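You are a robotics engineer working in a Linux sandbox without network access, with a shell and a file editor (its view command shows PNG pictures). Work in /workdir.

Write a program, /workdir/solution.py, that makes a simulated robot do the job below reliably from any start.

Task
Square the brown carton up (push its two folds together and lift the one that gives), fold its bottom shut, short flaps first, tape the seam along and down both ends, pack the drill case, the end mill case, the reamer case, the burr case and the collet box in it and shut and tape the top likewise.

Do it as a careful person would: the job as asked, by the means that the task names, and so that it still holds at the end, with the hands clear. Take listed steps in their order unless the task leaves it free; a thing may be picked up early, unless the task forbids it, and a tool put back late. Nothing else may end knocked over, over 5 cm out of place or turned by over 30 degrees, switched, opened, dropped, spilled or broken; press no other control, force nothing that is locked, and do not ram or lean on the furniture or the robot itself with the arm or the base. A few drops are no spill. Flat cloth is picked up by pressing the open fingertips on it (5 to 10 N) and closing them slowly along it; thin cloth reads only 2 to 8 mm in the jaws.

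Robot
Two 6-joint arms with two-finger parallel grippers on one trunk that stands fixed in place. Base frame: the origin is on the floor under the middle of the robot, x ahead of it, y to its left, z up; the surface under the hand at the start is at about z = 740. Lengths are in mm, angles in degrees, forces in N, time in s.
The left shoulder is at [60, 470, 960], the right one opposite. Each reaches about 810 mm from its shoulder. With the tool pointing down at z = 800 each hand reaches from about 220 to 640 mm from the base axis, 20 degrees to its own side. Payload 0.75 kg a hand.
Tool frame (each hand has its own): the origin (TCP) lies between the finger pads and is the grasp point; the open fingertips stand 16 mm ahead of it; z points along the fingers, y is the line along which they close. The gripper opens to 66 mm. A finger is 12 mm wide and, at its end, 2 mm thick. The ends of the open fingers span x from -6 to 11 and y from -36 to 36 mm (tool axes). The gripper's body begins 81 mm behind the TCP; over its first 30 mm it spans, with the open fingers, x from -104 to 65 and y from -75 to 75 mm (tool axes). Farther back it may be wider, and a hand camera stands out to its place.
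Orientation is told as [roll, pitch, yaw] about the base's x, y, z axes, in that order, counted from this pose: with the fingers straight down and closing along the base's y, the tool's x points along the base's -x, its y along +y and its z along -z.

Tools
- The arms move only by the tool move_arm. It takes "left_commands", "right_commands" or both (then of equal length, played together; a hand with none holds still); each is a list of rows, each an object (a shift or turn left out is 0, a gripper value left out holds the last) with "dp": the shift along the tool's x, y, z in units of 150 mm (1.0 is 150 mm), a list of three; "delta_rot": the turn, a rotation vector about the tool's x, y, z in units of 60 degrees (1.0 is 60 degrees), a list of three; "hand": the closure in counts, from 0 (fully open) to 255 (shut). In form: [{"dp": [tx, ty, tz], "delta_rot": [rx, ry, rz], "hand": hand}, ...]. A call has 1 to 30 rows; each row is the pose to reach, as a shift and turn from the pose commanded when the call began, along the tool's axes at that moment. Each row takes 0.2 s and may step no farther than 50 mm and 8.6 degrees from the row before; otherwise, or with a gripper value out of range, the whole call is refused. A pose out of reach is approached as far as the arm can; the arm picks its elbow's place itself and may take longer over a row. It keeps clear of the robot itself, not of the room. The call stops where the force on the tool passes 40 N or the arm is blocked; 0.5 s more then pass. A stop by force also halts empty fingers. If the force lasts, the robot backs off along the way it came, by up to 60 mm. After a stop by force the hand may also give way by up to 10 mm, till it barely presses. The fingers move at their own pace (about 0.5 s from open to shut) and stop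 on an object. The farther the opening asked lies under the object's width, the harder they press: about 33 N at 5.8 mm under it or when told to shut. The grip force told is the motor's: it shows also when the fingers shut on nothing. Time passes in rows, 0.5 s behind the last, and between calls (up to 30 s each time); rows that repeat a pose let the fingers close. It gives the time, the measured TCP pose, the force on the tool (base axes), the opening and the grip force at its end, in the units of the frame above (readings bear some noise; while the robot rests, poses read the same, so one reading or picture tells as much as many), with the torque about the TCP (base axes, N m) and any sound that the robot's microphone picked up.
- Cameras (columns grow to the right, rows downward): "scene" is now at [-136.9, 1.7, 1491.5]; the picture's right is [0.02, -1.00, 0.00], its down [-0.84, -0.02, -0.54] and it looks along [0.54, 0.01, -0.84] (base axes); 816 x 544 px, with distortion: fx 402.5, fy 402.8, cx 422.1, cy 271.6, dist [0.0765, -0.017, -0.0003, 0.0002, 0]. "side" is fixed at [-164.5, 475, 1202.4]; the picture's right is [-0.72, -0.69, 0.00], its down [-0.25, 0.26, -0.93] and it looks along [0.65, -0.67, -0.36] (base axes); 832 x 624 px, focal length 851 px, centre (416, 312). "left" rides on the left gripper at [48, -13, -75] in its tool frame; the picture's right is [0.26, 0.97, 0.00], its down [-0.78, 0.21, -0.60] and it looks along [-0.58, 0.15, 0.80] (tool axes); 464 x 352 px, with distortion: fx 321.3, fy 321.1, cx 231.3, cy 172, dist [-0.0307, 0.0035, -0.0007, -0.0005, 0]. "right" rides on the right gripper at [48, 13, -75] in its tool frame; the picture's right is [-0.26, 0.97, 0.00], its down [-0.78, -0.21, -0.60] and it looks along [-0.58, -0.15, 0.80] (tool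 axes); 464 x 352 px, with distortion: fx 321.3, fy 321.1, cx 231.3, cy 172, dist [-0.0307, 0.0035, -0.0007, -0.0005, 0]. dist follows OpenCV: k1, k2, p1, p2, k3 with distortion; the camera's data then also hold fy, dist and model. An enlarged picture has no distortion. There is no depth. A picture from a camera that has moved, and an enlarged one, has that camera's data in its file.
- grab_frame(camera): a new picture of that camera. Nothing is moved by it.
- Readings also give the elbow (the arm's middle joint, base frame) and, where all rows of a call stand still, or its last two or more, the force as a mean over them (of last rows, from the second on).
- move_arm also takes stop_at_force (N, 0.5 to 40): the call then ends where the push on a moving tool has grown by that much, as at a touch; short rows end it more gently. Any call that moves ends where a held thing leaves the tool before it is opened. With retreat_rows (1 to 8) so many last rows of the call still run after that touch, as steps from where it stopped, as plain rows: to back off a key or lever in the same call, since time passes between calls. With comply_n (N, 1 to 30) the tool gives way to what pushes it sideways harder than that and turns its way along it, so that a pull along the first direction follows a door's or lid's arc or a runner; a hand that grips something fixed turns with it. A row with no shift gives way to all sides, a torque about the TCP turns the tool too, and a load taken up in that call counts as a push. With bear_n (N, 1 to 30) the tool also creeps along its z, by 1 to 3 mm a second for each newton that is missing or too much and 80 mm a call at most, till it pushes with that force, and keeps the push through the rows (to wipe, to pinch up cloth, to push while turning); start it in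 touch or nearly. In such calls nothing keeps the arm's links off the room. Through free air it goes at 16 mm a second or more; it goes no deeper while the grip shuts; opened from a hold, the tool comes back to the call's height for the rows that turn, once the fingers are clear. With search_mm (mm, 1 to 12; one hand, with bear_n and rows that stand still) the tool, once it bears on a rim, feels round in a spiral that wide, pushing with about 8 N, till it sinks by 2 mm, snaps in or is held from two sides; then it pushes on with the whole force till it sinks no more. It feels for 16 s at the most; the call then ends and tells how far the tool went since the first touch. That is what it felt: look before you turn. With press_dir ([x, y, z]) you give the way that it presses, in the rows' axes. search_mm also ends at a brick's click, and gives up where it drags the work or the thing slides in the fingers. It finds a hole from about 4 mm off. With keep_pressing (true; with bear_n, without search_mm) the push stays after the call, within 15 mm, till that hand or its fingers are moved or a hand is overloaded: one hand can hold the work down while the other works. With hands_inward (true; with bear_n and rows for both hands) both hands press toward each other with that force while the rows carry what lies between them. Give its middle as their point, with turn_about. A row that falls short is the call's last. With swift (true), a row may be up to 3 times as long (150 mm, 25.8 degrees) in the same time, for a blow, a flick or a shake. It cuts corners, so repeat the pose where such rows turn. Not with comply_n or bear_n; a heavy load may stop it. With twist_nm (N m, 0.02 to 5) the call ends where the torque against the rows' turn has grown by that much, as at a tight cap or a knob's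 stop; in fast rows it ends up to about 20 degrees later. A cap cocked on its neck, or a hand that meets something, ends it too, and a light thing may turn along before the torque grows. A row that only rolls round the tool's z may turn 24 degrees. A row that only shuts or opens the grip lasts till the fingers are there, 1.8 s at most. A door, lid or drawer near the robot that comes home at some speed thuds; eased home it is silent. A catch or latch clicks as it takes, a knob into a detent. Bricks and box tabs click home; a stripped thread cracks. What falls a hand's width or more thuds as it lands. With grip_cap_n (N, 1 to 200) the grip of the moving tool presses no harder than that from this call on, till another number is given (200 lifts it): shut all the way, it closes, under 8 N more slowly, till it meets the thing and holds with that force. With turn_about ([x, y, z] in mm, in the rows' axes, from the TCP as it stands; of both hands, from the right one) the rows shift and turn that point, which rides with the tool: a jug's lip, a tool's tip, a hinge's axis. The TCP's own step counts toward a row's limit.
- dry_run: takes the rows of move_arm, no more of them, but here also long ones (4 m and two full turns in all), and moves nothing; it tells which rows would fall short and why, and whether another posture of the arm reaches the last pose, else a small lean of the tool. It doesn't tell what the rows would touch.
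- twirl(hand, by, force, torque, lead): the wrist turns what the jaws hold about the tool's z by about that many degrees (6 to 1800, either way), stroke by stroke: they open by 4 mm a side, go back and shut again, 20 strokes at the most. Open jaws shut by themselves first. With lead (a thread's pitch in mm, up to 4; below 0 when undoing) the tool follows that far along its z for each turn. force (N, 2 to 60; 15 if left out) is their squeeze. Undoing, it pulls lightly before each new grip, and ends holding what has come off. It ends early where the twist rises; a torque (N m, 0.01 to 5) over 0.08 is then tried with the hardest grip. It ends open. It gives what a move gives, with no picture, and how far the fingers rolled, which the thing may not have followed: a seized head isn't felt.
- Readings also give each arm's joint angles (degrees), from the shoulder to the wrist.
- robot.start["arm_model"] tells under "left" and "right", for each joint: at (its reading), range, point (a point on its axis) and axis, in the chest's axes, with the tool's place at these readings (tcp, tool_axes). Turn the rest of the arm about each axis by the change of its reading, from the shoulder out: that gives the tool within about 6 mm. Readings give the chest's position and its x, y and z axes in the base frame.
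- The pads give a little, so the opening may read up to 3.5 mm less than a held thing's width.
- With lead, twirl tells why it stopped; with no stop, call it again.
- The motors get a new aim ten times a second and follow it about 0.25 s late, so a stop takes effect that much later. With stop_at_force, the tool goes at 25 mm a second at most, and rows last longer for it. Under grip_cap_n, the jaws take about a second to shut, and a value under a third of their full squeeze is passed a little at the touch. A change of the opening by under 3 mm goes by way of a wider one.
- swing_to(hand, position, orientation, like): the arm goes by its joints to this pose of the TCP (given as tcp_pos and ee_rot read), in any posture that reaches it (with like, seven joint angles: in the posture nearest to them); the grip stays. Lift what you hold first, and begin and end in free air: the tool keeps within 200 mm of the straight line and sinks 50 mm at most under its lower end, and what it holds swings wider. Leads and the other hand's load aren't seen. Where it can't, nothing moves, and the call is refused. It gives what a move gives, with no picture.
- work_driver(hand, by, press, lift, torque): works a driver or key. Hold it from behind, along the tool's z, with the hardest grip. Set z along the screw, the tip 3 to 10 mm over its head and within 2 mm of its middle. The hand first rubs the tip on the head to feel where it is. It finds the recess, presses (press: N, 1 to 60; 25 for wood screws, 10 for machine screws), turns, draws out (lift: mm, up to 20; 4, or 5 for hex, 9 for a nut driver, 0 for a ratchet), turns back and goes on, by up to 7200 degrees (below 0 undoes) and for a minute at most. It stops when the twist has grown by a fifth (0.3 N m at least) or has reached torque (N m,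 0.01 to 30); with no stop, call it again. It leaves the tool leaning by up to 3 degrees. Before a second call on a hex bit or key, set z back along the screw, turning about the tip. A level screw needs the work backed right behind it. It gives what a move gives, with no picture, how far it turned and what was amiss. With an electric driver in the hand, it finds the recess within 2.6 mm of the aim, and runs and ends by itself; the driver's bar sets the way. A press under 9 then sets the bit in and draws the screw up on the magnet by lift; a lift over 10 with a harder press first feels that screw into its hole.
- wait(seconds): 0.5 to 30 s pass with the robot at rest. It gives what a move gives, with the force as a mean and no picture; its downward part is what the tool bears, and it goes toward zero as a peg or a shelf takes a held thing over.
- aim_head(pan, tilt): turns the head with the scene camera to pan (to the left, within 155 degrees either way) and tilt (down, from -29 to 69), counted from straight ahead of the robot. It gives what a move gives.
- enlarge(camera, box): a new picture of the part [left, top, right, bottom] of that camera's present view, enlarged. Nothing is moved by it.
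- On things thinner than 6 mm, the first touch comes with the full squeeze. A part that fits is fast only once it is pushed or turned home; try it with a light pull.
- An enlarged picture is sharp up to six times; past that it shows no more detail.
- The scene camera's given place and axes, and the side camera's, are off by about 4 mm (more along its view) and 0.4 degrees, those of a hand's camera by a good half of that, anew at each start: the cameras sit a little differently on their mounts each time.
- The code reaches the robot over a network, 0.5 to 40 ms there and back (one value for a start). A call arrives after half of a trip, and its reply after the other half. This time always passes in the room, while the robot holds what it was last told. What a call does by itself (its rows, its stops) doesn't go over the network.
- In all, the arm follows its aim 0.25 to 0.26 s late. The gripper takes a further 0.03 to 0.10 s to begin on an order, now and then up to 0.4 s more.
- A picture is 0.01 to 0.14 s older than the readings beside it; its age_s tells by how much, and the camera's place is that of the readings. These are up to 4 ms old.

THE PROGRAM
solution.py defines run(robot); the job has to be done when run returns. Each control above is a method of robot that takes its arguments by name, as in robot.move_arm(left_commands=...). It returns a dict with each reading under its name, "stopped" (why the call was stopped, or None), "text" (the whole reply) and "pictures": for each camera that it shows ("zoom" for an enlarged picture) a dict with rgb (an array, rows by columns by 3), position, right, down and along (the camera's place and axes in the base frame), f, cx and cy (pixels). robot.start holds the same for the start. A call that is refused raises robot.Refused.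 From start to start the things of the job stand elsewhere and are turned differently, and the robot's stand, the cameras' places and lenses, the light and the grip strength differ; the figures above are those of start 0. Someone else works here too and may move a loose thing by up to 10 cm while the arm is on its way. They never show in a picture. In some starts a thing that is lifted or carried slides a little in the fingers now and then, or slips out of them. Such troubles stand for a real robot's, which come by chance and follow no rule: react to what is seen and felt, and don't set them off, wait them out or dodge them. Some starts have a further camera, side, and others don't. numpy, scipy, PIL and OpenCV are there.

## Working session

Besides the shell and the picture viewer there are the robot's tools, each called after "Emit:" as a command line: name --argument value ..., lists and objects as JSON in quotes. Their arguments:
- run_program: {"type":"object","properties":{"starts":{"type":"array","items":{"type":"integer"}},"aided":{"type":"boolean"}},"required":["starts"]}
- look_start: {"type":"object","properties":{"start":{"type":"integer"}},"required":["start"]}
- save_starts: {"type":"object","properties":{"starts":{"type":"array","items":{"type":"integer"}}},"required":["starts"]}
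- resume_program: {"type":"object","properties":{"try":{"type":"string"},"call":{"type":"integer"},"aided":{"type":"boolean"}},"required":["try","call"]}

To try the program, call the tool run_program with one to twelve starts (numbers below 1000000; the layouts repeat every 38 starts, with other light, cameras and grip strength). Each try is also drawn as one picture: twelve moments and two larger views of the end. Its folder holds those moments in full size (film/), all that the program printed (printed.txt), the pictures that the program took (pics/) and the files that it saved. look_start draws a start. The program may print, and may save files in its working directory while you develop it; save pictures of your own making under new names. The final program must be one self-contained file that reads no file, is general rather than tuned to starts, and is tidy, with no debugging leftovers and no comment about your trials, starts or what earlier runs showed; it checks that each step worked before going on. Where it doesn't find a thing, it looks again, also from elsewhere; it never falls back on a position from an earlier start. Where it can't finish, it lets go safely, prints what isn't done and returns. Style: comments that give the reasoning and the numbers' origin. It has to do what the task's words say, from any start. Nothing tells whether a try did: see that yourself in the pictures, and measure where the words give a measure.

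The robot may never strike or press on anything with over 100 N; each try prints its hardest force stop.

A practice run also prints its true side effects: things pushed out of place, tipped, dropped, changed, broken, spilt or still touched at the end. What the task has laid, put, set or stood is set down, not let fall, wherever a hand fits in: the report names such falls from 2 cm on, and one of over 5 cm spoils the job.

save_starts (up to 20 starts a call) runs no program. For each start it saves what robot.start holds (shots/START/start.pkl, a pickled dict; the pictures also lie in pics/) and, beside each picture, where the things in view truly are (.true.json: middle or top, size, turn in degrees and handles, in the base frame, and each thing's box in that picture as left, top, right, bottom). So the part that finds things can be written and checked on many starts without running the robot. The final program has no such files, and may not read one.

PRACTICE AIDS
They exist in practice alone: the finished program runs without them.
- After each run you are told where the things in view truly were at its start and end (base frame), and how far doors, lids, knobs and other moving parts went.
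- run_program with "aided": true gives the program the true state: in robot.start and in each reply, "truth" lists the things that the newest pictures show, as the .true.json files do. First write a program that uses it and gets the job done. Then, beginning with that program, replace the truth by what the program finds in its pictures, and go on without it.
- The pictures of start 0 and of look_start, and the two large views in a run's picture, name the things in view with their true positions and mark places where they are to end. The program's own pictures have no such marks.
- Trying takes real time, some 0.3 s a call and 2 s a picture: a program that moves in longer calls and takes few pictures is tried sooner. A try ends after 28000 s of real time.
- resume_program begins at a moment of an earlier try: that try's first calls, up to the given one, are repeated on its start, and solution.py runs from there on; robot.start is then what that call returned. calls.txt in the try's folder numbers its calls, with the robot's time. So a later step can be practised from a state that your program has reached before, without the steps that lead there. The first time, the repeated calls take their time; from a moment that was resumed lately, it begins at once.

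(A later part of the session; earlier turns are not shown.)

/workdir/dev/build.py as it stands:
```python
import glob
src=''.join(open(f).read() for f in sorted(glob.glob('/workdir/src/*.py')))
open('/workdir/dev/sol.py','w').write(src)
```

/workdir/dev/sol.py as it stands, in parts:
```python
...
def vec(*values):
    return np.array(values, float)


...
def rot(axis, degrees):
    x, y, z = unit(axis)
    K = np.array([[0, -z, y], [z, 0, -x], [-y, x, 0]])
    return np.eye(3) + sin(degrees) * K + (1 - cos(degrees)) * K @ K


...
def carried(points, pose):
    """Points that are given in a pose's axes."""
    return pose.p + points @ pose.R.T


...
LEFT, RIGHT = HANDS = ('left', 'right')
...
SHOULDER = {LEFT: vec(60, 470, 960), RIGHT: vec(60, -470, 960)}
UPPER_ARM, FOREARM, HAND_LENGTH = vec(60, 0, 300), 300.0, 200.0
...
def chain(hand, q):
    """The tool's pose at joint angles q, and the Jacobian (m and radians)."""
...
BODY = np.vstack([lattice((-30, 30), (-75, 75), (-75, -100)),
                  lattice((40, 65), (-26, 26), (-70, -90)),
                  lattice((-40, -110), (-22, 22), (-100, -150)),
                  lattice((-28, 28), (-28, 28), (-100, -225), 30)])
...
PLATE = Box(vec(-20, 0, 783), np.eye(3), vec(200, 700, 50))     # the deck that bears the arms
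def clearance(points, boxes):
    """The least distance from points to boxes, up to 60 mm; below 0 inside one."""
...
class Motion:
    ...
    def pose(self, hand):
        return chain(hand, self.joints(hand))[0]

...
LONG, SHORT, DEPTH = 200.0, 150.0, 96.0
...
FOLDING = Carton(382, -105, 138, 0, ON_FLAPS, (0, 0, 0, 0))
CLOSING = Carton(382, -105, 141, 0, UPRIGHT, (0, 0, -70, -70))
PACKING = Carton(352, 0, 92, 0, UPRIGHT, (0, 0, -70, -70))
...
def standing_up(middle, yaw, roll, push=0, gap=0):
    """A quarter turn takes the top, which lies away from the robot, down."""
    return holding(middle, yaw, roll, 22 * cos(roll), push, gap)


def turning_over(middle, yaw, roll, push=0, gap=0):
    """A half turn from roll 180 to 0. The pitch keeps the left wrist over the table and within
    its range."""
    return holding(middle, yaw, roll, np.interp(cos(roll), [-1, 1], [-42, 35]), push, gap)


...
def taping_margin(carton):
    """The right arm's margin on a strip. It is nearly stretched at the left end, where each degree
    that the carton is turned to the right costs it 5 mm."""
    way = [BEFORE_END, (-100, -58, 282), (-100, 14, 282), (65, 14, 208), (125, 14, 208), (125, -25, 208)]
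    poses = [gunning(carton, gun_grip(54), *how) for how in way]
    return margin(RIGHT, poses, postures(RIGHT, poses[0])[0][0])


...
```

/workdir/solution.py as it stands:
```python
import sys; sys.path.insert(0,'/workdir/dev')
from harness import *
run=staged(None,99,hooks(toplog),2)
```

```bash
cd /workdir; sed -n 1,400p src/g_job.py
```

```text
# ---------------------------------------------------------------------------------------------
# The job

def moved(before, after, limit=12):
    """Whether two sightings (x, y, yaw, ...) differ by more than sightings do."""
    return np.hypot(*np.subtract(after[:2], before[:2])) > limit or abs(wrap(after[2] - before[2])) > 8


class Job:
    """Each step begins with a look and ends with a check, so that it can be tried again."""

    def __init__(self, robot):
        self.motion = Motion(robot)
        self.eyes = Eyes(self.motion)
        self.layout = self.flat = self.drag = self.lying = self.carton = self.gun = None
        self.grip = None                    # how the right hand holds the gun
        self.taped = False                  # a strip is laid, and has yet to be checked
        self.held = None                    # the case in a hand, the hand, and the path it came by
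        self.sunk = NONE                    # how far under its plan that hand found the table
        self.upset = set()                  # cases that may not lie label up any more

    # Looking

    def find(self, name, near, view):
        """A case that a hand has lost or missed may lie on any side, and then look like the gun's handle."""
        gun = [placed(solid, self.gun, GUN_HEIGHT) for solid, _ in GUN_PARTS]
        return find_case(view, name, vec(*near[:2], TABLE), (0, 90, 180) if name in self.upset else (0,), gun)

    def look_at_case(self, name, near=vec(460, 80, 0), width=800):
        return self.eyes.search(name, partial(self.find, name, near), vec(*near[:2], TABLE), width)

    def look_from_above(self, name):
        """The carton may hide a case from the head, but not from a hand over it."""
        point, obstacles = vec(*self.layout.cases[name][:2], TABLE), self.layout.obstacles(name)
        options = [(hand, tip_at(point + 200 * Z - back * heading(way), leaning(heading(way), lean)))
                   for back, lean in ((50, -15), (120, 0)) for hand in HANDS for way in range(0, 360, 30)]
        hand, pose = max(options, key=lambda option: min(ease(*option, 66, obstacles), 30))
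        self.motion.begin({hand: [pose]}, {hand: 66})
        seen = self.find(name, point, self.eyes.hand_view(hand))
        self.motion.rest(hand)
        return seen

    def locate(self, name):
        """Look for a case where it was, from above, and all over the table."""
        place = self.layout.cases[name]
        seen = self.find(name, place, self.eyes.view(vec(*place[:2], TABLE), 450))
        seen = self.look_from_above(name) if seen is None else seen
        self.layout.cases[name] = self.look_at_case(name, place) if seen is None else seen

    def look_at_gun(self, near, width=550, rolls=(0,)):
        return self.eyes.search('tape gun', partial(find_gun, rolls=rolls), vec(*near[:2], GUN_HEIGHT), width)

    def look_for(self, find, guess, height):
        return self.eyes.search('carton', lambda view: find(view, self.eyes.card(view), guess),
                                vec(*guess[:2], height), 560)

    def look_at_flat(self):
        self.flat = self.look_for(find_flat_again, self.flat, TABLE)
        return self.flat

    def look_at_lying(self):
        self.lying = self.look_for(find_lying, self.lying, TABLE + SHORT / 2)
        return self.lying

    def look(self, **expected):
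        self.carton = self.look_for(find_standing, self.carton._replace(**expected), self.carton.height - 40)
        return self.carton

    def approach(self, look, route, jaws):
        """Bring the hands to the start of a route over a thing. It may have been moved meanwhile,
        so look again from there; the first, unhindered look counts if the two agree."""
        found = look()
        for _ in range(3):
            self.motion.begin(route(found), jaws)
            if not moved(found, look()):
                return found
            self.motion.rest(*HANDS)
            found = look()
        raise Trouble('the work does not stay in its place')

    def survey(self):
        motion, eyes = self.motion, self.eyes
        motion.glide({hand: [motion.folded(hand), REST[hand]] for hand in HANDS})
        eyes.calibrate()
        self.flat = eyes.search('flat carton', find_flat, vec(420, -270, TABLE), 800)
        self.gun = self.look_at_gun(vec(480, -570), 750)
        cases = {name: self.look_at_case(name) for name in CASES}
        table = eyes.map_table([placed(block(size * Z / 2, size), cases[name]) for name, (_, size) in CASES.items()]
                               + [placed(block(*part), self.gun, GUN_HEIGHT) for part in GUN_SHAPE]
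                               + [placed(SHEET, self.flat)])
        fixed = [PLATE] + gun_boxes(self.gun) + table.behind()
        self.drag = plan_drag(self.flat, fixed)
        self.layout = Layout(table, fixed, traffic(self.drag, self.gun), cases)

    # The cases

    def aim_at(self, name, hand, grasp, height):
        """Bring the open hand over a case; its camera has the last look, from a little behind."""
        motion, cases, opening = self.motion, self.layout.cases, CASES[name][1][1] + 16
        place, obstacles = cases[name], self.layout.obstacles(name)
        pose = on_table(name, grasp, place)
        top = lifting(hand, pose, height)[-1]
        hovers = [shifted(lifting(hand, pose, up)[-1], -back * heading(place[2] + grasp.turn))
                  for up, back in ((80, 45), (100, 25), (80, 10), (60, 0))]
        hover = max(hovers, key=lambda option: min(
            12, *(ease(hand, passed, opening, obstacles) for passed in blend(top, option, 4))))
        motion.travel({hand: postures(hand, top)[0][0]}, {hand: opening})
        motion.move(hand, hover)
        motion.trim(hand)
        seen = self.find(name, place, self.eyes.hand_view(hand))
        if seen is None:
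            motion.move(hand, top)
            motion.rest(hand)
            self.locate(name)
            seen = cases[name]
            motion.travel({hand: postures(hand, top)[0][0]})
        turn = wrap(seen[2] - place[2], 360 / len(grasps(name, packing=True)))
        cases[name] = vec(*seen[:2], place[2] + turn, seen[3])
        if moved(place, cases[name], 20):
            raise Trouble(f'the {name} has been moved')

    def pick(self, name, hand, grasp, height):
        """Take a case and lift it. The cases are so low that the fingers first feel for the table."""
        motion = self.motion
        self.aim_at(name, hand, grasp, height)
        path = lifting(hand, on_table(name, grasp, self.layout.cases[name]), height)
        motion.move(hand, path[1])
        motion.settle(hand)
        upset, self.upset = self.upset, self.upset | {name}
        gap = hand_points(path[0], motion.opening(hand))[:, 2].min() - TABLE
        motion.move(hand, shifted(path[0], -gap * Z), shifted(path[0], -(gap + 3) * Z)._replace(push=-3 * Z), step=10)
        self.sunk = (path[0].p[2] - gap - motion.pose(hand).p[2]) * Z
        if self.sunk[2] < -13:
            raise Trouble(f'the fingers came down on something, not beside the {name}')
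        path = [shifted(pose, -self.sunk) for pose in path]
        motion.move(hand, path[0])
        motion.grip({hand: 0}, grip_cap_n=200)
        self.check_held(name, hand)
        self.held = name, hand, path
        motion.move(hand, *path[1:], step=20)
        self.check_held(name, hand)
        self.upset = upset

    def check_held(self, name, hand):
        if not -6 < self.motion.opening(hand) - CASES[name][1][1] < 5:
            raise Trouble(f'the {name} is not squarely in the jaws ({self.motion.opening(hand)} mm)')

    def lower(self, hand, path):
        """Go to the first pose of a path, and on till what is held bears on what is under it."""
        motion = self.motion
        motion.glide({hand: [postures(hand, path[0])[0][0]]})
        motion.trim(hand)
        motion.move(hand, *path[1:-1], step=15)
        motion.settle(hand)
        motion.move(hand, path[-1]._replace(push=-1.5 * Z), step=6)
        if motion.lag(hand)[2] < -15:
            raise Trouble(f'the {hand} hand is caught on something above its place')

    def let_go(self, hand, path, opening):
        self.motion.grip({hand: self.motion.opening(hand) + opening + 1})
        self.held = None
        self.motion.move(hand, *path[-2::-1], step=20)
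        self.motion.rest(hand)

    def set_down(self, path, opening):
        hand = self.held[1]
        self.lower(hand, path)
        self.let_go(hand, path, opening)

    def draw(self, hand, path):
        """Move a thing under the fingertips."""
        motion = self.motion
        motion.travel({hand: postures(hand, path[0])[0][0]}, {hand: 0})
        motion.move(hand, path[1], step=15)
        motion.settle(hand)
        motion.move(hand, *path[2:], step=8)
        motion.rest(hand)

    def draw_case(self, name, plan):
        """Tells whether there was a way to."""
        if plan:
            self.upset.add(name)
            self.draw(*plan)
            self.locate(name)
        return bool(plan)

    def lay_flat(self, name):
        """Find a case, and tip it over if it stands on a narrow side."""
        layout, (_, width, height) = self.layout, CASES[name][1]
        self.locate(name)
        for _ in range(3):
            if layout.cases[name][3] != 90 or abs(width - height) < 5:
                return
            self.draw_case(name, layout.toppling(name))
        raise Trouble(f'the {name} stands on its edge')

    def improve(self, names):
        """Put the first of these cases that allows it in a better place, or else draw one nearer."""
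        layout = self.layout
        for name in names:
            if move := layout.parking(name):
                hand, grasp, place = move
                self.pick(name, hand, grasp, layout.carry)
                self.set_down(lifting(hand, shifted(on_table(name, grasp, place), -self.sunk), layout.carry)[::-1], 16)
                layout.cases[name] = self.look_at_case(name, place, 400)
                layout.parked.add(name)
                return True
        return any(not layout.all_holds(name) and self.draw_case(name, layout.drawing_near(name)) for name in names)

    def clear_table(self):
        layout = self.layout
        layout.carton = [Box(vec(*self.flat[:2], TABLE), rot(Z, self.flat[2]), vec(175, 123, 12))]
        for name in CASES:
            self.lay_flat(name)
        for _ in range(3 * len(CASES)):
            if not self.improve(layout.to_move()):
                break
        for name in filter(layout.in_the_way, CASES):
            raise Trouble(f'there is no room to move the {name} out of the way')

    def is_packed(self, name):
        return shows_inside(self.eyes.view(self.carton.rim, 400), self.carton, name)

    def pack(self, name):
        carton, layout = self.look(), self.layout
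        layout.carton, layout.carry = carton_boxes(carton), 190
        if not self.is_packed(name):        # it may have slipped from the fingers over the carton
            self.lay_flat(name)
            for _ in range(3):
                if layout.packing(name, layout.cases[name], carton)[0] > 0 or not self.improve([name]):
                    break
            room, hand, grasp = layout.packing(name, layout.cases[name], carton)
            if room < -6:
                raise Trouble(f'the {name} cannot be taken from where it lies')
            self.pick(name, hand, grasp, 190)
            carton = self.carton if moved(carton, self.look()) else carton
            path = [shifted(in_carton(name, grasp, carton, *how), -self.sunk)
                    for how in ((175, 0), (60, 0.8), (30, 1), (0, 1))]
            self.set_down(path, 8)
            if not self.is_packed(name):
                raise Trouble(f'the {name} does not show in the carton')
            if SLOTS[name].rest + CASES[name][1][2] > 60:
                self.centre(name, hand, path)
        del layout.cases[name]

    def centre(self, name, hand, path):
        """The short flaps' ends pass a case that stands this high by only 5 mm a side. So it is
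        taken again where the hand left it, if need be, and set over; by a little less than it is
        off, since part of that was the joints' friction."""
        motion, carton = self.motion, self.look()
        off = off_middle(self.eyes.view(carton.rim, 400), carton, name)
        if 3.5 < abs(off) < 10:
            better = [shifted(pose, -0.75 * off * carton.along) for pose in path]
            motion.travel({hand: postures(hand, path[0])[0][0]}, {hand: 66})
            self.lower(hand, path)
            motion.grip({hand: 0}, grip_cap_n=200)
            motion.move(hand, shifted(path[-1], 8 * Z), shifted(better[-1], 8 * Z),
                        better[-1]._replace(push=-1.5 * Z), step=3)
            self.let_go(hand, better, 8)

    # The carton

    def drag_flat(self):
        """Drag the flat carton under the open right fingertips, pressed on with 6 N. It follows
        only 60 % of their turn, so a large one is overdone, and made before it goes on its way."""
        motion, via, end = self.motion, self.drag[1], self.drag[-1]

        def places(start):
            start = vec(*start[:2], wrap(start[2] + 90) - 90)
            turn = end[2] - start[2]
            return stirred(start, via, end if abs(turn) < 16 else vec(*via[:2], start[2] + np.clip(1.4 * turn, -70, 70)))

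        way = places(self.approach(self.look_at_flat, lambda start: {
            RIGHT: [pressing_flat(start, 70)] + [pressing_flat(place) for place in places(start)]}, {RIGHT: 66}))
        motion.move(RIGHT, pressing_flat(way[0], 15))
        motion.settle(RIGHT)
        motion.move(RIGHT, *(pressing_flat(place, push=6) for place in way), step=8, turn=2)
        motion.move(RIGHT, pressing_flat(way[-1]), pressing_flat(way[-1], 70))
        motion.rest(RIGHT)
        self.flat = self.eyes.search('flat carton', find_flat, vec(*way[-1][:2], TABLE), 600)

    def place_flat(self):
        self.look_at_flat()
        for _ in range(6):
            if not moved(self.drag[-1], self.flat, 20):
                return
            self.drag_flat()
        raise Trouble('the flat carton does not follow the fingers')

    def start_fold(self, place, height):
        """Push the folds together and lift the right one; tells whether it gave, and if not lays
        the carton down again. The flat carton's creases lie only 3 mm off the line of the push,
        so the fold gives only to 22 N from a fingertip 3 to 9 mm over the table, which is felt
        for first. By 35 degrees, a fold that gives has brought the hands 16 mm closer."""
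        motion, way = self.motion, heading(place[2])
        motion.both(beside_folds(place, 20))
        motion.settle(*HANDS)
        motion.both(beside_folds(place, 0, 3), step=5)
        level = tip_of(motion.pose(RIGHT))[2] + height
        for ahead, share in ((0, 1), (3, 0.8), (3, 0.7), (3, 0.6)):
            rise = level - tip_of(motion.pose(RIGHT))[2]
            motion.lift(RIGHT, share * rise * Z - ahead * way)
        offset = (motion.goal(RIGHT).p - squaring(place, 2)[1].p)[2] * Z

        def push(*steps):
            pairs = [squaring(place, *how) for how in steps]
            motion.both(*((left, right._replace(p=right.p + offset)) for left, right in pairs), step=8)
            return np.linalg.norm(tip_of(motion.pose(LEFT)) - tip_of(motion.pose(RIGHT)))

        if push((2, 0), (2, 6), (2, 20), (4, 22)) - push((10, 20), (20, 13), (35, 8)) > 7:
            return True
        push((15, 8), (2, 4), (2, 0))
        motion.both(beside_folds(place, 8), beside_folds(place, 20))
        return False

    def square_up(self):
        """Lift the fold that gives, and take the carton as far past square as it springs back."""
        motion = self.motion
        self.place_flat()
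        place = self.approach(self.look_at_flat, lambda place: by_hand(
            [beside_folds(place, 80)] + [squaring(place, angle) for angle in (2, 35, 65, 95)]), {LEFT: 0, RIGHT: 0})
        way = heading(place[2])
        if not any(self.start_fold(place, height) for height in (6.5, 8, 5)):
            raise Trouble('the fold did not give')
        motion.both(*(squaring(place, *how) for how in ((50, 6), (65, 5), (80, 4), (95, 3))), step=8)
        # From here the right fingertips' friction holds the carton, and the left make way.
        motion.move(RIGHT, squaring(place, 98, inward=8)[1])
        motion.move(LEFT, *(shifted(motion.goal(LEFT), up * Z - back * way) for back, up in ((30, 15), (150, 165))))
        motion.move(RIGHT, *(squaring(place, angle, inward=inward)[1] for angle, inward in (
            (106, 6), (114, 4.5), (122, 3), (130, 1), (136, 1), (125, 1), (112, 1), (100, 1), (92, -2))), step=10)
        motion.move(RIGHT, *(shifted(motion.goal(RIGHT), 20 * Z + back * way) for back in (0, 50)), step=10)
        motion.rest(*HANDS)
        self.lying = vec(*(vec(*place[:2], 0) - 80 * way)[:2], place[2], 3)
        if abs(self.look_at_lying()[3]) > 25:
            raise Trouble('the carton has not stayed square')

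    def stand_up(self):
        """Turn the carton onto its top flaps, so that its bottom is uppermost."""
        motion, high = self.motion, vec(*FOLDING[:2], TABLE + 165)

        def route(lying):
            middle, yaw = lying_middle(lying), lying[2] + 180
            way = [standing_up(middle + 120 * Z, yaw, 0, gap=70), standing_up(middle, yaw, 0, gap=25),
                   standing_up(middle, yaw, 0), standing_up(middle, yaw, 0, 10)]
            way += [standing_up(middle + k * (high - middle), yaw, roll, 10)
                    for k, roll in ((0.3, 5), (0.6, 15), (1, 45))]
            return way + [standing_up(high, yaw + k * wrap(FOLDING.yaw - yaw), 45 + 45 * k, 10)
                          for k in (0.25, 0.5, 0.75, 1)]

        way = route(self.approach(self.look_at_lying, lambda lying: by_hand(route(lying)), {LEFT: 60, RIGHT: 0}))
        motion.both(way[1])
        motion.settle(*HANDS)
        motion.both(*way[2:4], step=8)
        motion.both(*way[4:], step=12, turn=4)
        middle = FOLDING.rim - 50 * Z
        motion.both(*(standing_up(middle, FOLDING.yaw, 90, *how) for how in ((10, 0), (0, 3), (0, 20))), step=8)
        left, right = standing_up(middle + 168 * Z, FOLDING.yaw, 90, gap=45)
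        motion.both((tip_at(tip_of(left), rot(FOLDING.across, -35) @ left.R), right))
        motion.rest(*HANDS)
        self.carton = FOLDING
        self.look()

    def fold_short_flaps(self):
        """Bend the short flaps in, press them down inside, and pinch each till it stands 19 degrees
        from its wall. The crease springs back by 59 degrees from there, and a short flap that stays
        5 degrees up would jam the long ones with its edges. At the top the cases stop the flaps at
        33 degrees, so they are held for a minute, in which the creases yield by some degrees more."""
        motion = self.motion
        carton = self.approach(self.look, lambda carton: by_hand(short_flaps(carton)), {LEFT: 56, RIGHT: 56})
        way = short_flaps(carton)
        motion.both(way[1], step=15)
        motion.settle(*HANDS)
        motion.both(*way[2:], step=8)
        for _ in range(2):
            depths = {hand: carton.height - 3 - tip_of(motion.pose(hand))[2] for hand in HANDS}
            if min(depths.values()) < 30:
                raise Trouble('a short flap did not go down inside')
            motion.pinch({hand: 3.5 + depth * sin(19) / cos(19) for hand, depth in depths.items()}, 15)
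        for seconds in (30, 30) if carton.height == UPRIGHT else (1,):
            motion.call('wait', seconds=seconds)
        motion.pinch({LEFT: 56, RIGHT: 56}, 200)
        motion.both(*([short_flap(carton, hand, *how) for hand in HANDS] for how in ((40, 0), (25, 55), (-25, 85))),
                    step=15)
        motion.rest(*HANDS)
        if min(self.look(flaps=(90, 90) + carton.flaps[2:]).flaps[:2]) < 70:
            raise Trouble('a short flap has not stayed down')

    def fold_long_flaps(self):
        """Bend both long flaps in at once; the left hand then keeps them down alone."""
        motion = self.motion

        def first(carton):
            return min(0, min(carton.flaps[2:]) - 25) if min(carton.flaps[2:]) < -20 else 0

        def route(carton):
            near = long_flaps(carton, first(carton), gap=20, beyond=40)
            return ([[shifted(pose, 50 * Z) for pose in near], near,
                     long_flaps(carton, first(carton), gap=20 if first(carton) == 0 else 0)]
```

```bash
cd /workdir; sed -n 400,760p src/g_job.py
```

```text
                     long_flaps(carton, first(carton), gap=20 if first(carton) == 0 else 0)]
                    + [long_flaps(carton, angle) for angle in (0, 45, 90)] + [long_flaps(carton, 90, roll=0)])

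        carton = self.carton = self.approach(self.look, lambda carton: by_hand(route(carton)), {LEFT: 60, RIGHT: 0})
        motion.both(*route(carton)[1:3])
        motion.settle(*HANDS)
        pushes = motion.bend(partial(long_flaps, carton), np.arange(90, first(carton), -10)[::-1], vec(4, 4))
        motion.move(LEFT, *(long_flaps(carton, 90, pushes + 3, roll=roll)[0] for roll in (-40, -20, 0)), turn=4)
        motion.lift(RIGHT, 80 * Z + 40 * carton.across)
        motion.rest(RIGHT)
        carton = self.look(flaps=(90,) * 4)
        far, near = (tip_of(motion.pose(LEFT), side) - carton.rim for side in (31, -31))
        if far[2] + near[2] > 28 or min(-far @ carton.across, near @ carton.across) < 8:
            raise Trouble('the left fingers do not keep both long flaps down')
        if taping_margin(carton) < 0:
            raise Trouble('the carton has slid out of the gun\'s reach')

    # The tape gun

    def round_gun(self):
        """What the gun has to keep clear of."""
        cases = [case_box(name, place) for name, place in self.layout.cases.items()]
        return [PLATE] + cases + self.layout.table.behind() + carton_boxes(self.carton)

    def take_handle(self, pose):
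        motion = self.motion
        motion.move(RIGHT, shifted(pose, 40 * Z))
        motion.settle(RIGHT)
        motion.move(RIGHT, pose, step=10)
        motion.grip({RIGHT: 0}, grip_cap_n=200)
        if not 17 < motion.opening(RIGHT) < 28:
            raise Trouble(f'the gun\'s handle is not squarely in the jaws ({motion.opening(RIGHT)} mm)')

    def leave_handle(self):
        motion = self.motion
        motion.grip({RIGHT: 50})
        self.grip = None
        motion.lift(RIGHT, 30 * Z - 50 * motion.goal(RIGHT).R[:, 2])
        motion.rest(RIGHT)

    def lay_gun_back(self, up):
        """Lift the gun along a path by its handle's end, and lay it on its plate in its place."""
        motion, arm, down = self.motion, self.motion.arms[RIGHT], laying_gun(self.gun)
        motion.travel({RIGHT: postures(RIGHT, up[0])[0][0]}, {RIGHT: 50})
        motion.trim(RIGHT)
        self.take_handle(up[1])
        arm.load = GUN_WEIGHT, NONE
        motion.move(RIGHT, *up[2:], step=12)
        motion.glide({RIGHT: [postures(RIGHT, down[0])[0][0]]})
        motion.move(RIGHT, *down[1:-1], step=12)
        arm.load = 0.0, NONE
        motion.move(RIGHT, down[-1], step=5)
        self.leave_handle()

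    def restore_gun(self):
        """See that the gun lies on its plate near its place; it may have slipped from the fingers."""
        for _ in range(6):
            place = self.look_at_gun(self.gun, 900, GUN_LIES)
            if place[3] == 0 and np.hypot(*(place - self.gun)[:2]) < 40 and abs(wrap(place[2] - self.gun[2])) < 20:
                return
            place = self.look_at_gun(place, 550, GUN_LIES)
            if up := abs(place[3]) != 90 and hanging_gun(place, self.round_gun()):
                self.lay_gun_back(up)
            elif plan := drawing_gun(place, self.round_gun()):
                self.draw(*plan)
            else:
                break
        raise Trouble('the tape gun cannot be brought back to its place')

    def fetch_gun(self):
        motion = self.motion
        pose = on_gun(self.approach(lambda: self.look_at_gun(self.gun), lambda place: {
            RIGHT: [shifted(on_gun(place), height * Z) for height in (110, 0)]}, {RIGHT: 50}))
        self.take_handle(pose)
        self.grip = gun_grip(50)
        motion.arms[RIGHT].load = GUN_WEIGHT, self.grip.R.T @ vec(80, 10, 0)
        motion.move(RIGHT, shifted(pose, 40 * Z), step=8)
        motion.move(RIGHT, shifted(pose, 110 * Z))

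    def carry_gun(self, pose):
        motion, arm, end = self.motion, self.motion.arms[RIGHT], postures(RIGHT, pose)[0][0]
        if arm.guessed or arm.q[4] < 0:
            return motion.travel({RIGHT: end})
        table = Box(vec(0, 0, TABLE), np.eye(3), vec(2000, 2000, 25))
        motion.glide({RIGHT: gun_route(arm.q, end, self.grip, [table] + self.round_gun())})

    def roller(self):
        """Where the gun's roller is: along the seam, and over the rim."""
        pose = self.motion.pose(RIGHT)
        point = pose.p + pose.R @ self.grip.R.T @ (ROLLER - self.grip.p) - self.carton.rim
        return point @ self.carton.along, point[2]

    def roll(self, *way, step=6):
        self.motion.move(RIGHT, *(gunning(self.carton, self.grip, *how) for how in way), step=step, turn=3)

    def look_at_grip(self):
        motion = self.motion
        pose = motion.pose(RIGHT)
        grip = find_grip(self.eyes.view(pose.p - 40 * Z, 500), pose, self.grip)
        if grip is None or not 17 < motion.opening(RIGHT) < 28:
            raise Trouble('the gun is not squarely in the hand')
        self.grip = grip

    def steady_carton(self):
        """The left fingertips press on the far long flap, beside the gun's way."""
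        motion, carton = self.motion, self.carton
        press = tip_at(carton.rim + 10 * carton.along - 55 * carton.across + 2 * Z,
                       leaning(-heading(carton.yaw - 55), 40, -90))
        motion.lift(LEFT, 30 * Z + 10 * carton.along)
        motion.move(LEFT, shifted(press, 35 * Z), jaw=0)
        motion.move(LEFT, press, press._replace(push=-12 * Z), step=10)

    def roll_up(self):
        """Press the tape on 58 mm down the right end, and roll up and over the edge. Wrist and jaws
        have 20 mm of play at the roller, and the handle may have slid in them, so each push is
        counted from where the roller is felt to bear. The tape sticks from about 4 N on."""
        self.roll(BEFORE_END, step=20)
        self.look_at_grip()
        self.roll((-145, -55, 282), step=20)
        self.motion.settle(RIGHT)
        self.roll((-135, -58, 282), (-116, -58, 282), (-116, -58, 282, (7, 0)))
        wall = self.roller()[0]
        self.roll((wall, -58, 282, (6, 0)), (wall, -30, 282, (6, 2)))
        self.motion.heard = ''
        self.roll((wall, -16, 282, (6, 2)), step=3)
        wall = self.roller()[0]
        for level in range(-12, 40, 2):
            self.roll((wall, level, 282, (5, 1)))
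            ahead = self.roller()[0] - wall
            if ahead > 3:
                break
        else:
            raise Trouble('the roller did not come to the first edge')
        # The roller's middle is now about as far over the rim as it is ahead of the wall. The push
        # is eased, or the soft arm would make it leap too far for the tape.
        self.roll((wall, level, 282, (2, 1)), step=3)
        for top in level - min(ahead, 14) + vec(12, 17, 22):
            self.roll((wall, top + 5, 281, (2, 0)), (wall + 8, top, 280, (2, -7)), (wall + 15, top, 279, (3, -7)), step=3)
            if self.roller()[0] > wall + 14:
                return self.roll((-20, self.roller()[1], 276, (3, -7)))
        raise Trouble('the roller did not get over the first edge')

    def roll_down(self):
        """Tilt the gun, feel for the far edge, and roll down the left end. The roller, of radius
        14 mm, would climb back unless it is wholly over the edge before it bears on the end. The
        tape snaps at a gap of 40 mm, but also, harmlessly, where it meets another strip down an
        end. Tells whether it stayed whole from edge to edge."""
        for along, tilt in ((20, 262), (40, 240), (55, 222), (65, 208)):
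            self.roll((along, self.roller()[1], tilt, (3, -7)))
        level = self.roller()[1]
        for along in range(69, 140, 4):
            self.roll((along, level + 3, 208, (3, -8)))
            if self.roller()[1] < level - 8:
                break
        else:
            raise Trouble('the roller did not drop over the far edge')
        for down in range(1, 40, 4):
            if self.roller()[1] < level - 22:
                break
            self.roll((along, level - down, 208, (3, -8)))
        for _ in range(2):
            self.roll((self.roller()[0], level - 25, 208, (-7, 0)), step=3)
        whole = 'snap' not in self.motion.heard
        self.roll((self.roller()[0], level - 54, 208, (-7, -2)), step=3)
        return whole and self.roller()[1] < level - 30

    def cut_tape(self):
        """Tilted and drawn away, the gun cuts the tape. It then goes back over the carton."""
        along, height = self.roller()
        self.roll((along + 10, height, 222), (along + 45, height + 5, 250))
        self.roll((150, 60, 255), (0, 60, 275), (-120, 32, 280), step=20)

    def tape(self):
        """Once the tape holds the flaps, the left hand leaves the seam. A strip that has a gap
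        gets another on top."""
        motion = self.motion
        self.carry_gun(gunning(self.carton, self.grip, *BEFORE_END))
        for strip in range(3):
            self.roll_up()
            if strip == 0:
                self.steady_carton()
            whole = self.roll_down()
            self.cut_tape()
            if whole:
                motion.lift(LEFT, 40 * Z)
                motion.rest(LEFT)
                return
        raise Trouble('the tape did not run in one piece')

    def return_gun(self):
        motion, pose = self.motion, on_gun(self.gun)
        self.carry_gun(shifted(pose, 110 * Z))
        motion.move(RIGHT, shifted(pose, 40 * Z))
        motion.settle(RIGHT)
        motion.move(RIGHT, shifted(pose, 12 * Z), step=5)
        motion.arms[RIGHT].load = 0.0, NONE
        motion.move(RIGHT, pose, step=3)
        self.leave_handle()

    def check_tape(self):
        """The right end faces away from the head, so the right hand looks at it."""
        motion, carton = self.motion, self.look()
        if min(carton.flaps[2:]) < 80 or not shows_tape(self.eyes.view(carton.rim, 400), carton, 1):
            raise Trouble('the tape does not run along the seam and down its left end')
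        way = heading(carton.yaw - 15)
        motion.begin({RIGHT: [tip_at(carton.sides[1][0] - 80 * way + 45 * Z, leaning(way, 30))]}, {RIGHT: 66})
        view = self.eyes.hand_view(RIGHT)
        motion.rest(RIGHT)
        if not shows_tape(view, carton, -1):
            raise Trouble('the tape does not run down the right end')

    def seal(self, place):
        self.restore_gun()
        if not self.taped:
            carton = self.look()
            if moved(place, carton, 25) or abs(carton.skew) > 8 or taping_margin(carton) < 0:
                self.set_straight(place)
            if max(self.carton.flaps[2:]) < 25:     # else the long flaps cover the short ones
                self.fold_short_flaps()
            self.fold_long_flaps()
            self.fetch_gun()
            self.tape()
            self.taped = True
            self.return_gun()
            self.restore_gun()
        self.taped = False
        self.check_tape()

    def turn_over(self):
        """Turn the carton onto its taped bottom, at the place for packing."""
        motion, high = self.motion, vec(*(FOLDING.rim + PACKING.rim)[:2] / 2, TABLE + 175)

        def route(carton):
            middle, yaw = carton.rim - DEPTH / 2 * Z, carton.yaw
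            way = [turning_over(middle + 120 * Z, yaw, 180, gap=60), turning_over(middle, yaw, 180, gap=25),
                   turning_over(middle, yaw, 180), turning_over(middle, yaw, 180, 10),
                   turning_over(vec(*middle[:2], high[2]), yaw, 180, 10)]
            way += [turning_over(high, np.interp(roll, [120, 180], [PACKING.yaw, yaw]), roll, 10)
                    for roll in range(160, -1, -20)]
            return way + [turning_over(PACKING.rim - 8 * Z, PACKING.yaw, 0, 10)]

        way = route(self.approach(self.look, lambda carton: by_hand(route(carton)), {LEFT: 60, RIGHT: 0}))
        motion.both(way[1])
        motion.settle(*HANDS)
        motion.both(*way[2:4], step=8)
        motion.both(*way[4:], step=12, turn=4)
        self.leave(PACKING.rim - DEPTH / 2 * Z, PACKING.yaw)
        self.carton = PACKING
        self.look(flaps=(0,) * 4)

    def leave(self, middle, yaw):
        self.motion.both(turning_over(middle, yaw, 0, 10), step=6)
        self.motion.both(*(turning_over(middle + 4 * Z, yaw, 0, gap=gap) for gap in (3, 25)), step=8)
        self.motion.both(turning_over(middle + 180 * Z, yaw, 0, gap=45))
        self.motion.rest(*HANDS)

    def spread_long_flaps(self):
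        """Bend the long flaps outward, so that a hand fits in. Each hand pushes the harder the
        more it trails, which keeps the two in balance and the carton in its place."""
        motion = self.motion

        def route(carton):
            return ([spreading(carton, 0, gap=10, beyond=beyond) for beyond in (53, 0)]
                    + [spreading(carton, angle) for angle in range(0, 121, 15)])

        carton = self.approach(self.look, lambda carton: by_hand(route(carton)), {LEFT: 0, RIGHT: 64})
        motion.both(route(carton)[1])
        motion.bend(partial(spreading, carton), range(10, 116, 15), vec(4, 4))
        motion.call('wait', seconds=3)
        motion.both(*(spreading(carton, angle, gap=5) for angle in (100, 80, 60)),
                    spreading(carton, 30, gap=10, beyond=73), step=12)
        motion.rest(*HANDS)
        if max(self.look(flaps=PACKING.flaps).flaps[2:]) > -35:
            raise Trouble('the long flaps have not stayed spread')

    def set_straight(self, goal):
        """Slide the carton between the hands to a place for folding. The two left fingertips
        also bring the short wall square to the line of the push. They hold it 35 mm under the
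        rim, which keeps the left gripper over the robot's deck."""
        motion = self.motion

        def route(carton):
            middle, yaw = carton.rim - 35 * Z, carton.yaw
            way = [turning_over(middle + 160 * Z, yaw, 0, gap=50), turning_over(middle, yaw, 0, gap=25),
                   turning_over(middle, yaw, 0), turning_over(middle, yaw, 0, 10)]
            return way + [turning_over(middle + k * (goal.rim - carton.rim), yaw + k * (goal.yaw - yaw), 0, 10)
                          for k in (0.25, 0.5, 0.75, 1)]

        way = route(self.approach(self.look, lambda carton: by_hand(route(carton)), {LEFT: 60, RIGHT: 0}))
        motion.both(way[1])
        motion.settle(*HANDS)
        motion.both(*way[2:], step=8, turn=3)
        self.leave(goal.rim - 35 * Z, goal.yaw)
        if moved(goal, self.look(x=goal.x, y=goal.y, yaw=goal.yaw, skew=0), 25) or abs(self.carton.skew) > 10:
            raise Trouble('the carton does not stand square in its place')

    # The whole

    def withdraw(self):
        """After a trouble: lay what is held back where it came from, and take the hands away."""
        motion = self.motion
        if motion.opening(RIGHT) < 10:
            self.grip = None
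        if not self.grip:
            motion.arms[RIGHT].load = 0.0, NONE
        if self.held:
            self.upset.add(self.held[0])
            self.held = self.held if motion.opening(self.held[1]) > 10 else None
        for hand in (RIGHT, LEFT):
            loaded = hand == RIGHT and self.grip or self.held and hand == self.held[1]
            if not loaded and 4 < motion.opening(hand) < 50:
                motion.pinch({hand: motion.opening(hand) + 15}, 200)
            motion.back_out(hand)
        if self.grip:
            self.return_gun()
        if self.held:
            _, hand, path = self.held
            motion.travel({hand: postures(hand, path[-1])[0][0]})
            self.set_down(path[::-1], 16)

    def attempt(self, words, step, *arguments):
        """Try a step up to four times; tells whether it worked."""
        for _ in range(4):
            try:
                step(*arguments)
                return True
            except Trouble as trouble:
                print(f'Trying to {words}: {trouble}.')
            for _ in range(3):
                try:
                    self.withdraw()
                    break
                except Trouble as trouble:
                    print(f'Withdrawing: {trouble}.')
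            else:
                break
        return False

    def steps(self):
        return [('look over the table', self.survey), ('make room', self.clear_table),
                ('square the carton up', self.square_up),
                ('stand it bottom up', self.stand_up), ('fold and tape its bottom', self.seal, FOLDING),
                ('turn it over', self.turn_over), ('spread its flaps', self.spread_long_flaps),
                *((f'pack the {name}', self.pack, name) for name in CASES),
                ('fold and tape its top', self.seal, CLOSING)]


def run(robot):
    job = Job(robot)
    steps = job.steps()
    while steps and job.attempt(*steps[0]):
        del steps[0]
    print('Not done: ' + '; '.join(step[0] for step in steps) + '.' if steps else 'The carton is packed and sealed.')
```

```bash
cd /workdir/dev; ls ../ | head -50; ls -d ../*/109* 2>/dev/null | head; cat ed.py | head -60; grep -n "out of reach" -r ../tries/109_start127/calls.txt 2>/dev/null | head -5
```

```text
bak
dev
pics
runs
shots
solution.py
src
start0
tools
view
../bak/109
../runs/109_start114
../runs/109_start126
../runs/109_start127
../runs/109_start128
../runs/109_start131
../runs/109_start132
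import subprocess
def sub(f,a,b):
    f='/workdir/src/'+f; s=open(f).read(); assert s.count(a)==1,(f,a,s.count(a)); open(f,'w').write(s.replace(a,b))
def between(f,a,b,new):
    """replace from marker a up to (not including) marker b"""
    f='/workdir/src/'+f; s=open(f).read(); assert s.count(a)==1,(f,a,s.count(a)); i=s.index(a); j=s.index(b,i+1) if b else len(s); open(f,'w').write(s[:i]+new+s[j:])
def build(): subprocess.run(['python3','/workdir/dev/build.py'],cwd='/workdir')
def dev(line): open('/workdir/solution.py','w').write("import sys; sys.path.insert(0,'/workdir/dev')\nfrom harness import *\n"+line+'\n')
```

```bash
cd /workdir/dev; cat > t51.py <<'EOF'
from sol import *
np.set_printoptions(precision=1,suppress=True,linewidth=150)
for q in ([77.8,35.3,108.4,70.9,-33.7,-42],[76.7,35.2,109,69,-29.4,-44.9],[79.4,43.6,114.8,32.1,-73.5,75.2]):
    q=vec(*q); pose=chain(LEFT,q)[0]
    wrist=pose.p-200*pose.R[:,2]
    s=-1
    elbow=SHOULDER[LEFT]+rot(Z,s*q[0])@rot(Y,q[1])@UPPER_ARM
    pts=carried(BODY,pose)
    out=np.abs(pts-PLATE.middle)-PLATE.half
    d=np.linalg.norm(np.maximum(out,0),axis=1)+np.minimum(out.max(1),0)
    i=d.argmin()
    print('tcp',pose.p,'wrist',wrist,'elbow',elbow,'z',pose.R[:,2]*100,'x',pose.R[:,0]*100,'clear',d[i].round(1),BODY[i],pts[i])
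EOF
python3 t51.py
```

```text
tcp [274.  -23.6 815.8] wrist [144.5  79.1 928.4] elbow [ 107.   252.7 1170.2] z [ 64.7 -51.4 -56.3] x [-44.8  34.2 -82.6] clear -9.4 [ 65. -26. -90.] [170.6  24.3 813. ]
tcp [270.6 -22.7 806.5] wrist [151.4  83.2 927.2] elbow [ 111.1  254.  1170.6] z [ 59.6 -52.9 -60.4] x [-43.2  42.2 -79.7] clear -8.7 [ 65. -26. -90.] [171.3  33.3 808.4]
tcp [258.2 -34.9 863.9] wrist [126.4 115.4 856.9] elbow [ 106.   223.9 1135.9] z [ 65.9 -75.1   3.5] x [-74.9 -66.   -6.1] clear -7.9 [  30.    34.1 -100. ] [172.1  20.9 824.6]
```

```bash
cd /workdir/dev; cat > t52.py <<'EOF'
from sol import *
np.set_printoptions(precision=1,suppress=True,linewidth=150)
def cl(pose): return round(clearance(carried(BODY,pose),[PLATE]),1)
for x,y in ((382,-105),(395,-105),(405,-105),(395,-120),(405,-120),(415,-120)):
    F=FOLDING._replace(x=x,y=y); C=CLOSING._replace(x=x,y=y)
    print('place',x,y,'taping',round(taping_margin(F),1),round(taping_margin(F._replace(yaw=135)),1),round(taping_margin(C),1),round(taping_margin(C._replace(yaw=136)),1))
    m=F.rim-50*Z
    print('  stand_up',[cl(standing_up(m,F.yaw,90,0,g)[0]) for g in (0,3,12,20)])
    m=F.rim-DEPTH/2*Z
    print('  turn_over',[[cl(turning_over(m,F.yaw+d,180,0,g)[0]) for g in (0,25)] for d in (0,6,12)])
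    m=F.rim-35*Z
    print('  straight F',[cl(turning_over(m,F.yaw,0,0,g)[0]) for g in (0,25)])
    m=C.rim-35*Z
    print('  straight C',[cl(turning_over(m+4*Z,C.yaw,0,0,g)[0]) for g in (0,3,12,25)], [cl(turning_over(m+k*180*Z,C.yaw,0,0,25+20*k)[0]) for k in (0.1,0.2,0.3,0.5)])
m=PACKING.rim-35*Z
print('  straight P',[cl(turning_over(m,PACKING.yaw,0,0,g)[0]) for g in (0,25)])
EOF
python3 t52.py; sed -n 1,200p ../src/f_plan.py
```

```text
place 382 -105 taping 18.8 0.6 18.0 13.0
  stand_up [np.float64(1.0), np.float64(1.0), np.float64(1.0), np.float64(1.0)]
  turn_over [[np.float64(24.6), np.float64(24.6)], [np.float64(24.6), np.float64(24.6)], [np.float64(24.6), np.float64(24.6)]]
  straight F [np.float64(51.6), np.float64(43.9)]
  straight C [np.float64(6.3), np.float64(4.8), np.float64(1.1), np.float64(-9.0)] [np.float64(-4.1), np.float64(4.6), np.float64(22.5), np.float64(58.5)]
place 395 -105 taping 20.2 1.7 18.1 13.4
  stand_up [np.float64(1.0), np.float64(1.0), np.float64(1.0), np.float64(1.0)]
  turn_over [[np.float64(24.9), np.float64(24.6)], [np.float64(24.6), np.float64(24.6)], [np.float64(24.6), np.float64(24.6)]]
  straight F [np.float64(60.0), np.float64(48.7)]
  straight C [np.float64(14.9), np.float64(13.5), np.float64(9.4), np.float64(4.0)] [np.float64(2.5), np.float64(12.6), np.float64(25.6), np.float64(59.2)]
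place 405 -105 taping 20.9 2.4 18.2 13.6
  stand_up [np.float64(1.0), np.float64(1.0), np.float64(1.0), np.float64(1.0)]
  turn_over [[np.float64(28.1), np.float64(24.6)], [np.float64(24.6), np.float64(24.6)], [np.float64(24.6), np.float64(24.6)]]
  straight F [60.0, np.float64(54.3)]
  straight C [np.float64(21.9), np.float64(20.7), np.float64(15.4), np.float64(9.3)] [np.float64(12.5), np.float64(19.4), np.float64(31.6), 60.0]
place 395 -120 taping 20.6 16.1 17.7 17.6
  stand_up [np.float64(1.0), np.float64(1.0), np.float64(1.0), np.float64(1.0)]
  turn_over [[np.float64(24.9), np.float64(24.6)], [np.float64(24.6), np.float64(24.6)], [np.float64(24.6), np.float64(24.6)]]
  straight F [np.float64(60.0), np.float64(48.7)]
  straight C [np.float64(14.9), np.float64(13.5), np.float64(9.4), np.float64(4.0)] [np.float64(2.5), np.float64(12.6), np.float64(25.6), np.float64(59.2)]
place 405 -120 taping 20.7 16.8 17.8 17.8
  stand_up [np.float64(1.0), np.float64(1.0), np.float64(1.0), np.float64(1.0)]
  turn_over [[np.float64(28.1), np.float64(24.6)], [np.float64(24.6), np.float64(24.6)], [np.float64(24.6), np.float64(24.6)]]
  straight F [60.0, np.float64(54.3)]
  straight C [np.float64(21.9), np.float64(20.7), np.float64(15.4), np.float64(9.3)] [np.float64(12.5), np.float64(19.4), np.float64(31.6), 60.0]
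place 415 -120 taping 20.8 17.3 18.0 18.0
  stand_up [np.float64(1.0), np.float64(1.0), np.float64(1.0), np.float64(1.0)]
  turn_over [[np.float64(34.0), np.float64(25.1)], [np.float64(25.9), np.float64(24.6)], [np.float64(24.6), np.float64(24.6)]]
  straight F [60.0, 60.0]
  straight C [np.float64(28.6), np.float64(26.9), np.float64(22.3), np.float64(15.3)] [np.float64(22.5), np.float64(26.4), np.float64(38.2), 60.0]
  straight P [60.0, 60.0]


# ---------------------------------------------------------------------------------------------
# Planning

def gun_boxes(place):
    return [Box(placed(vec(*middle), place, GUN_HEIGHT), rot(Z, place[2]), vec(*size) / 2)
            for middle, size in GUN_SHAPE]


def gun_route(start, end, grip, obstacles):
    """Joint angles that carry the gun directly and as low as gives it 20 mm of room; shoulder and
    elbow bend away from the even glide for that."""
    def score(route):
        poses = [chain(RIGHT, a + k * (b - a))[0] for a, b in zip([start] + route, route) for k in (0.5, 1)]
        guns = [pose.p + (GUN_POINTS - grip.p) @ grip.R @ pose.R.T for pose in poses[:-1]]
        return min(20, *(clearance(gun, obstacles) for gun in guns)) - 0.04 * np.mean(guns, (0, 1))[2]

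    ways = np.linspace(start, end, 5)[1:-1]
    return max(([q + k * vec(0, shoulder, elbow, 0, 0, 0) for q, k in zip(ways, (1, 1, 0.6))] + [end]
                for shoulder in range(0, -25, -4) for elbow in range(-6, 25, 6)), key=score)


def flat_sweep(places):
    """Points that the flat carton passes when it is dragged through places."""
    return np.vstack([placed(FLAT, a + k * (b - a)) for a, b in zip(places, places[1:])
                      for k in np.linspace(0, 1, 2 + int(np.abs(b - a) @ (1, 1, 3) / 30))])


def stirred(start, via, end):
    """Places that turn the flat carton at `via`. Two fingertips have too little grip to turn it
    on the spot; while it slides in small circles, the table hardly resists 15 degrees a round."""
    count = 12 * int(np.ceil(abs(end[2] - start[2]) / 15))
    circles = [vec(*via[:2], start[2] + (end[2] - start[2]) * k / count) + 18 * heading(30 * k)
               for k in range(count)]
    return [start, *circles, end]


def plan_drag(start, obstacles):
    """Places that take the flat carton to where it is squared, with its left fold to the left.
    It is turned where there is room, and kept to the right as far as the gun lets the right
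    hand work there, since that leaves more of the table to the cases."""
    start, best = vec(*start[:2], wrap(start[2] + 90) - 90), (-np.inf, None)
    for end in (vec(x, y, -90) for y in range(-250, -124, 25) for x in (400, 380, 420, 440)):
        room = min(clearance(hand_points(beside_folds(end, 0)[1], 0), obstacles),
                   clearance(placed(FLAT, end), obstacles), 25)
        cost = 0.04 * (end[1] + 250) + 0.03 * abs(end[0] - 400)
        for share in (0.5, 1, 0) if room - cost > best[0] else ():
            via = (start + share * (end - start))[:2]
            places = [start, vec(*via, start[2]), vec(*via, -90), end]
            score = min(room, clearance(flat_sweep(places), obstacles)) - cost
            best = max(best, (score, places), key=lambda option: option[0])
    return best[1]


def best_drawing(options, outline, obstacles):
    """Of (hand, point, way), the hand and path with the most room for it and for the outline of
    what it draws, or None."""
    best = -4, None
    for hand, point, way in options:
        room = min(12, clearance(outline + way, obstacles))
        for lean, roll in ((lean, roll) for lean in (20, 30, 38, 44, 48) for roll in (0, 90, -90)):
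            path = drawing(hand, point, way, lean, roll)
            score = min(room, *(ease(hand, pose, 0, obstacles) for pose in path)) - lean / 20
            best = max(best, (score, (hand, path)), key=lambda option: option[0])
    return best[1]


def drawing_gun(place, obstacles):
    """A gun that stands on edge is drawn across by its roll and falls flat, on its plate if there
    is room. One that lies flat is drawn nearer by its handle, or else by its roll."""
    frame = gun_frame(place)
    roll, outline = carried(GUN_PARTS[1][0], frame).mean(0), carried(GUN_POINTS, frame)
    if abs(place[3]) == 90:
        options = [(RIGHT, roll + 55 * Z, side * 60 * frame.R[:, 2]) for side in (-1, 1)]
        return best_drawing(options, outline, obstacles)
    for point in (carried(vec(-110, -17.5, 0), frame) + 12 * Z, roll + 26 * Z):
        ways = [80 * heading(azimuth(SHOULDER[RIGHT] - point) + turn) for turn in (0, -30, 30, -60, 60)]
        if plan := best_drawing([(RIGHT, point, way) for way in ways], outline, obstacles):
            return plan
    return None


def hanging_gun(place, obstacles):
    """For a gun that lies flat: from over its handle's end down to it, and up till it hangs;
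    or None."""
    def path(turn, lean, share):
        pose = by_handle_end(place, lean, turn)
        way = share * 200 * heading(place[2]) + (1 - share) * 150 * unit((SHOULDER[RIGHT] - pose.p) * (1, 1, 0))
        return [shifted(pose, 70 * Z), pose, shifted(pose, 45 * Z), shifted(pose, 320 * Z + way)]

    def room(poses):
        return min(margin(RIGHT, poses, postures(RIGHT, poses[0])[0][0]),
                   *(ease(RIGHT, pose, 50, obstacles) for pose in poses), 12)

    best = max((path(turn, lean, share) for turn in (0, 12, -12) for lean in (0, 15, -15, 30, -30, 45, -45)
                for share in (0.7, 0.35, 0)), key=room)
    return best if room(best) > -4 else None


def traffic(drag, gun):
    """Points that the carton, the gun or a hand will pass near the table."""
    lying = lying_middle(vec(*drag[-1][:2], 0, 0)) + 75 * Y
    cartons = [FOLDING._replace(height=UPRIGHT), PACKING]
    pairs = [squaring(drag[-1], angle) for angle in (0, 40, 90)]
    pairs += [standing_up(lying, 90, 0, gap=gap) for gap in (0, 25)]
    pairs += [turning_over(carton.rim - DEPTH / 2 * Z, carton.yaw, 0, gap=gap)
              for carton in cartons for gap in (0, 25)]
    points = [hand_points(pose, 60) for pair in pairs for pose in pair]
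    points += [flat_sweep(stirred(drag[0], drag[1], drag[-1])), hand_points(on_gun(gun), 60)]
    points += [placed(GUN_POINTS, gun, GUN_HEIGHT)]
    points += [placed(lattice((-105, 105), (-80, 80), (0, 0)), vec(*cartons[0][:3]) * k
                      + vec(*cartons[1][:3]) * (1 - k)) for k in (0, 0.5, 1)]
    return np.vstack(points)


class Layout:
    """The cases on the table: how to hold them, and where to put them out of the way. Each
    choice is rated by its least room (mm), up to what is ample."""
    AMPLE = 12
    FINGER = 14                             # what an open finger takes up beside a case
    SIDES = {LEFT: range(400, -60, -15), RIGHT: range(-760, -400, 15)}

    def __init__(self, table, fixed, passing, cases):
        self.table, self.fixed, self.cases = table, fixed, cases
        self.room = {name: table.room(passing[passing[:, 2] < TABLE + size[2] + 15])
                     for name, (_, size) in CASES.items()}
        self.carton = []                    # its boxes as it is now
        self.carry = 100                    # how high a case is lifted to pass over the rest
        self.parked = set()

    def others(self, name, beside=0):
        return [case_box(other, place, beside) for other, place in self.cases.items() if other != name]

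    def obstacles(self, name):
        return self.fixed + self.carton + self.others(name)

    def aside(self, name, place):
        return self.room[name][self.table.cells(footprint(name, place))].min() - 12

    def apart(self, name, place):
        return min(clearance(footprint(name, place, self.FINGER), self.obstacles(name)),
                   clearance(footprint(name, place), self.others(name, self.FINGER)))

    def packable(self, name, place):
        return self.packing(name, place, PACKING)[0] - 4        # the carton is set down within 4 mm

    def in_the_way(self, name):
        return self.aside(name, self.cases[name]) < -3

    def to_move(self):
        """The cases in the carton's way, and once those that would be hard to pack; leftmost first."""
        return [name for name, place in sorted(self.cases.items(), key=lambda item: -item[1][1])
                if self.in_the_way(name) or name not in self.parked and self.packable(name, place) < 0]

    def hold_room(self, name, place, hand, grasp, obstacles, height):
        room = self.AMPLE
        for pose in lifting(hand, on_table(name, grasp, place), height):
            room = room if room < -50 else min(room, ease(hand, pose, CASES[name][1][1] + 16, obstacles))
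        return room

    def packing(self, name, place, carton):
        """The room, hand and grasp that are best for taking a case from a place into the carton."""
        obstacles = carton_boxes(carton) + self.fixed + self.others(name)
        return max(((self.hold_room(name, place, hand, grasp, obstacles, 190), hand, grasp)
                    for hand in HANDS for grasp in grasps(name, packing=True)), key=lambda option: option[0])

    def holds(self, name, place, hand, options):
        """Those grasps that serve at a place, the roomiest and plainest first."""
        obstacles = self.obstacles(name)
        rooms = {grasp: self.hold_room(name, place, hand, grasp, obstacles, self.carry) for grasp in options}
        return sorted((grasp for grasp in options if rooms[grasp] > -4),
                      key=lambda grasp: np.abs(grasp[1:]) @ (0.1, 0.5, 0.1) - rooms[grasp])

    def best_place(self, name, hand, options, xs, ys, tests):
        best, move = 0, None
        for place in (vec(x, y, yaw) for yaw in (90, 0, 135, 45) for x in xs for y in ys):
            room = self.AMPLE - 4
            for test in tests:
                room = room if room <= best else min(room, test(name, place))
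            for turned in (place, place + (0, 0, 180)) if room > best else ():
                for grasp in self.holds(name, turned, hand, options)[:1]:
                    best, move = room, (hand, grasp, turned)
        return move

    def all_holds(self, name):
        holds = {hand: self.holds(name, self.cases[name], hand, grasps(name, packing=False))[:8] for hand in HANDS}
        return {hand: options for hand, options in holds.items() if options}

    def parking(self, name):
        """The hand, grasp and place for moving a case, or None. Each hand fills its own side from
        the far corner on. Failing that, a case that is in the way goes where it will have to be
        moved again: within the other hand's reach, or to wait for room near the carton."""
        holds = self.all_holds(name)
        sides = [(hand, range(590, 240, -15), self.SIDES[hand]) for hand in holds]
        searches = [(*side, (self.aside, self.apart, self.packable)) for side in sides]
        if len(holds) == 1:
            searches.append((*holds, range(400, 480, 15), (0, -15, 15, -30, 30), (self.apart,)))
        if self.in_the_way(name):
            searches += [(*side, (self.aside, self.apart)) for side in sides]
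```

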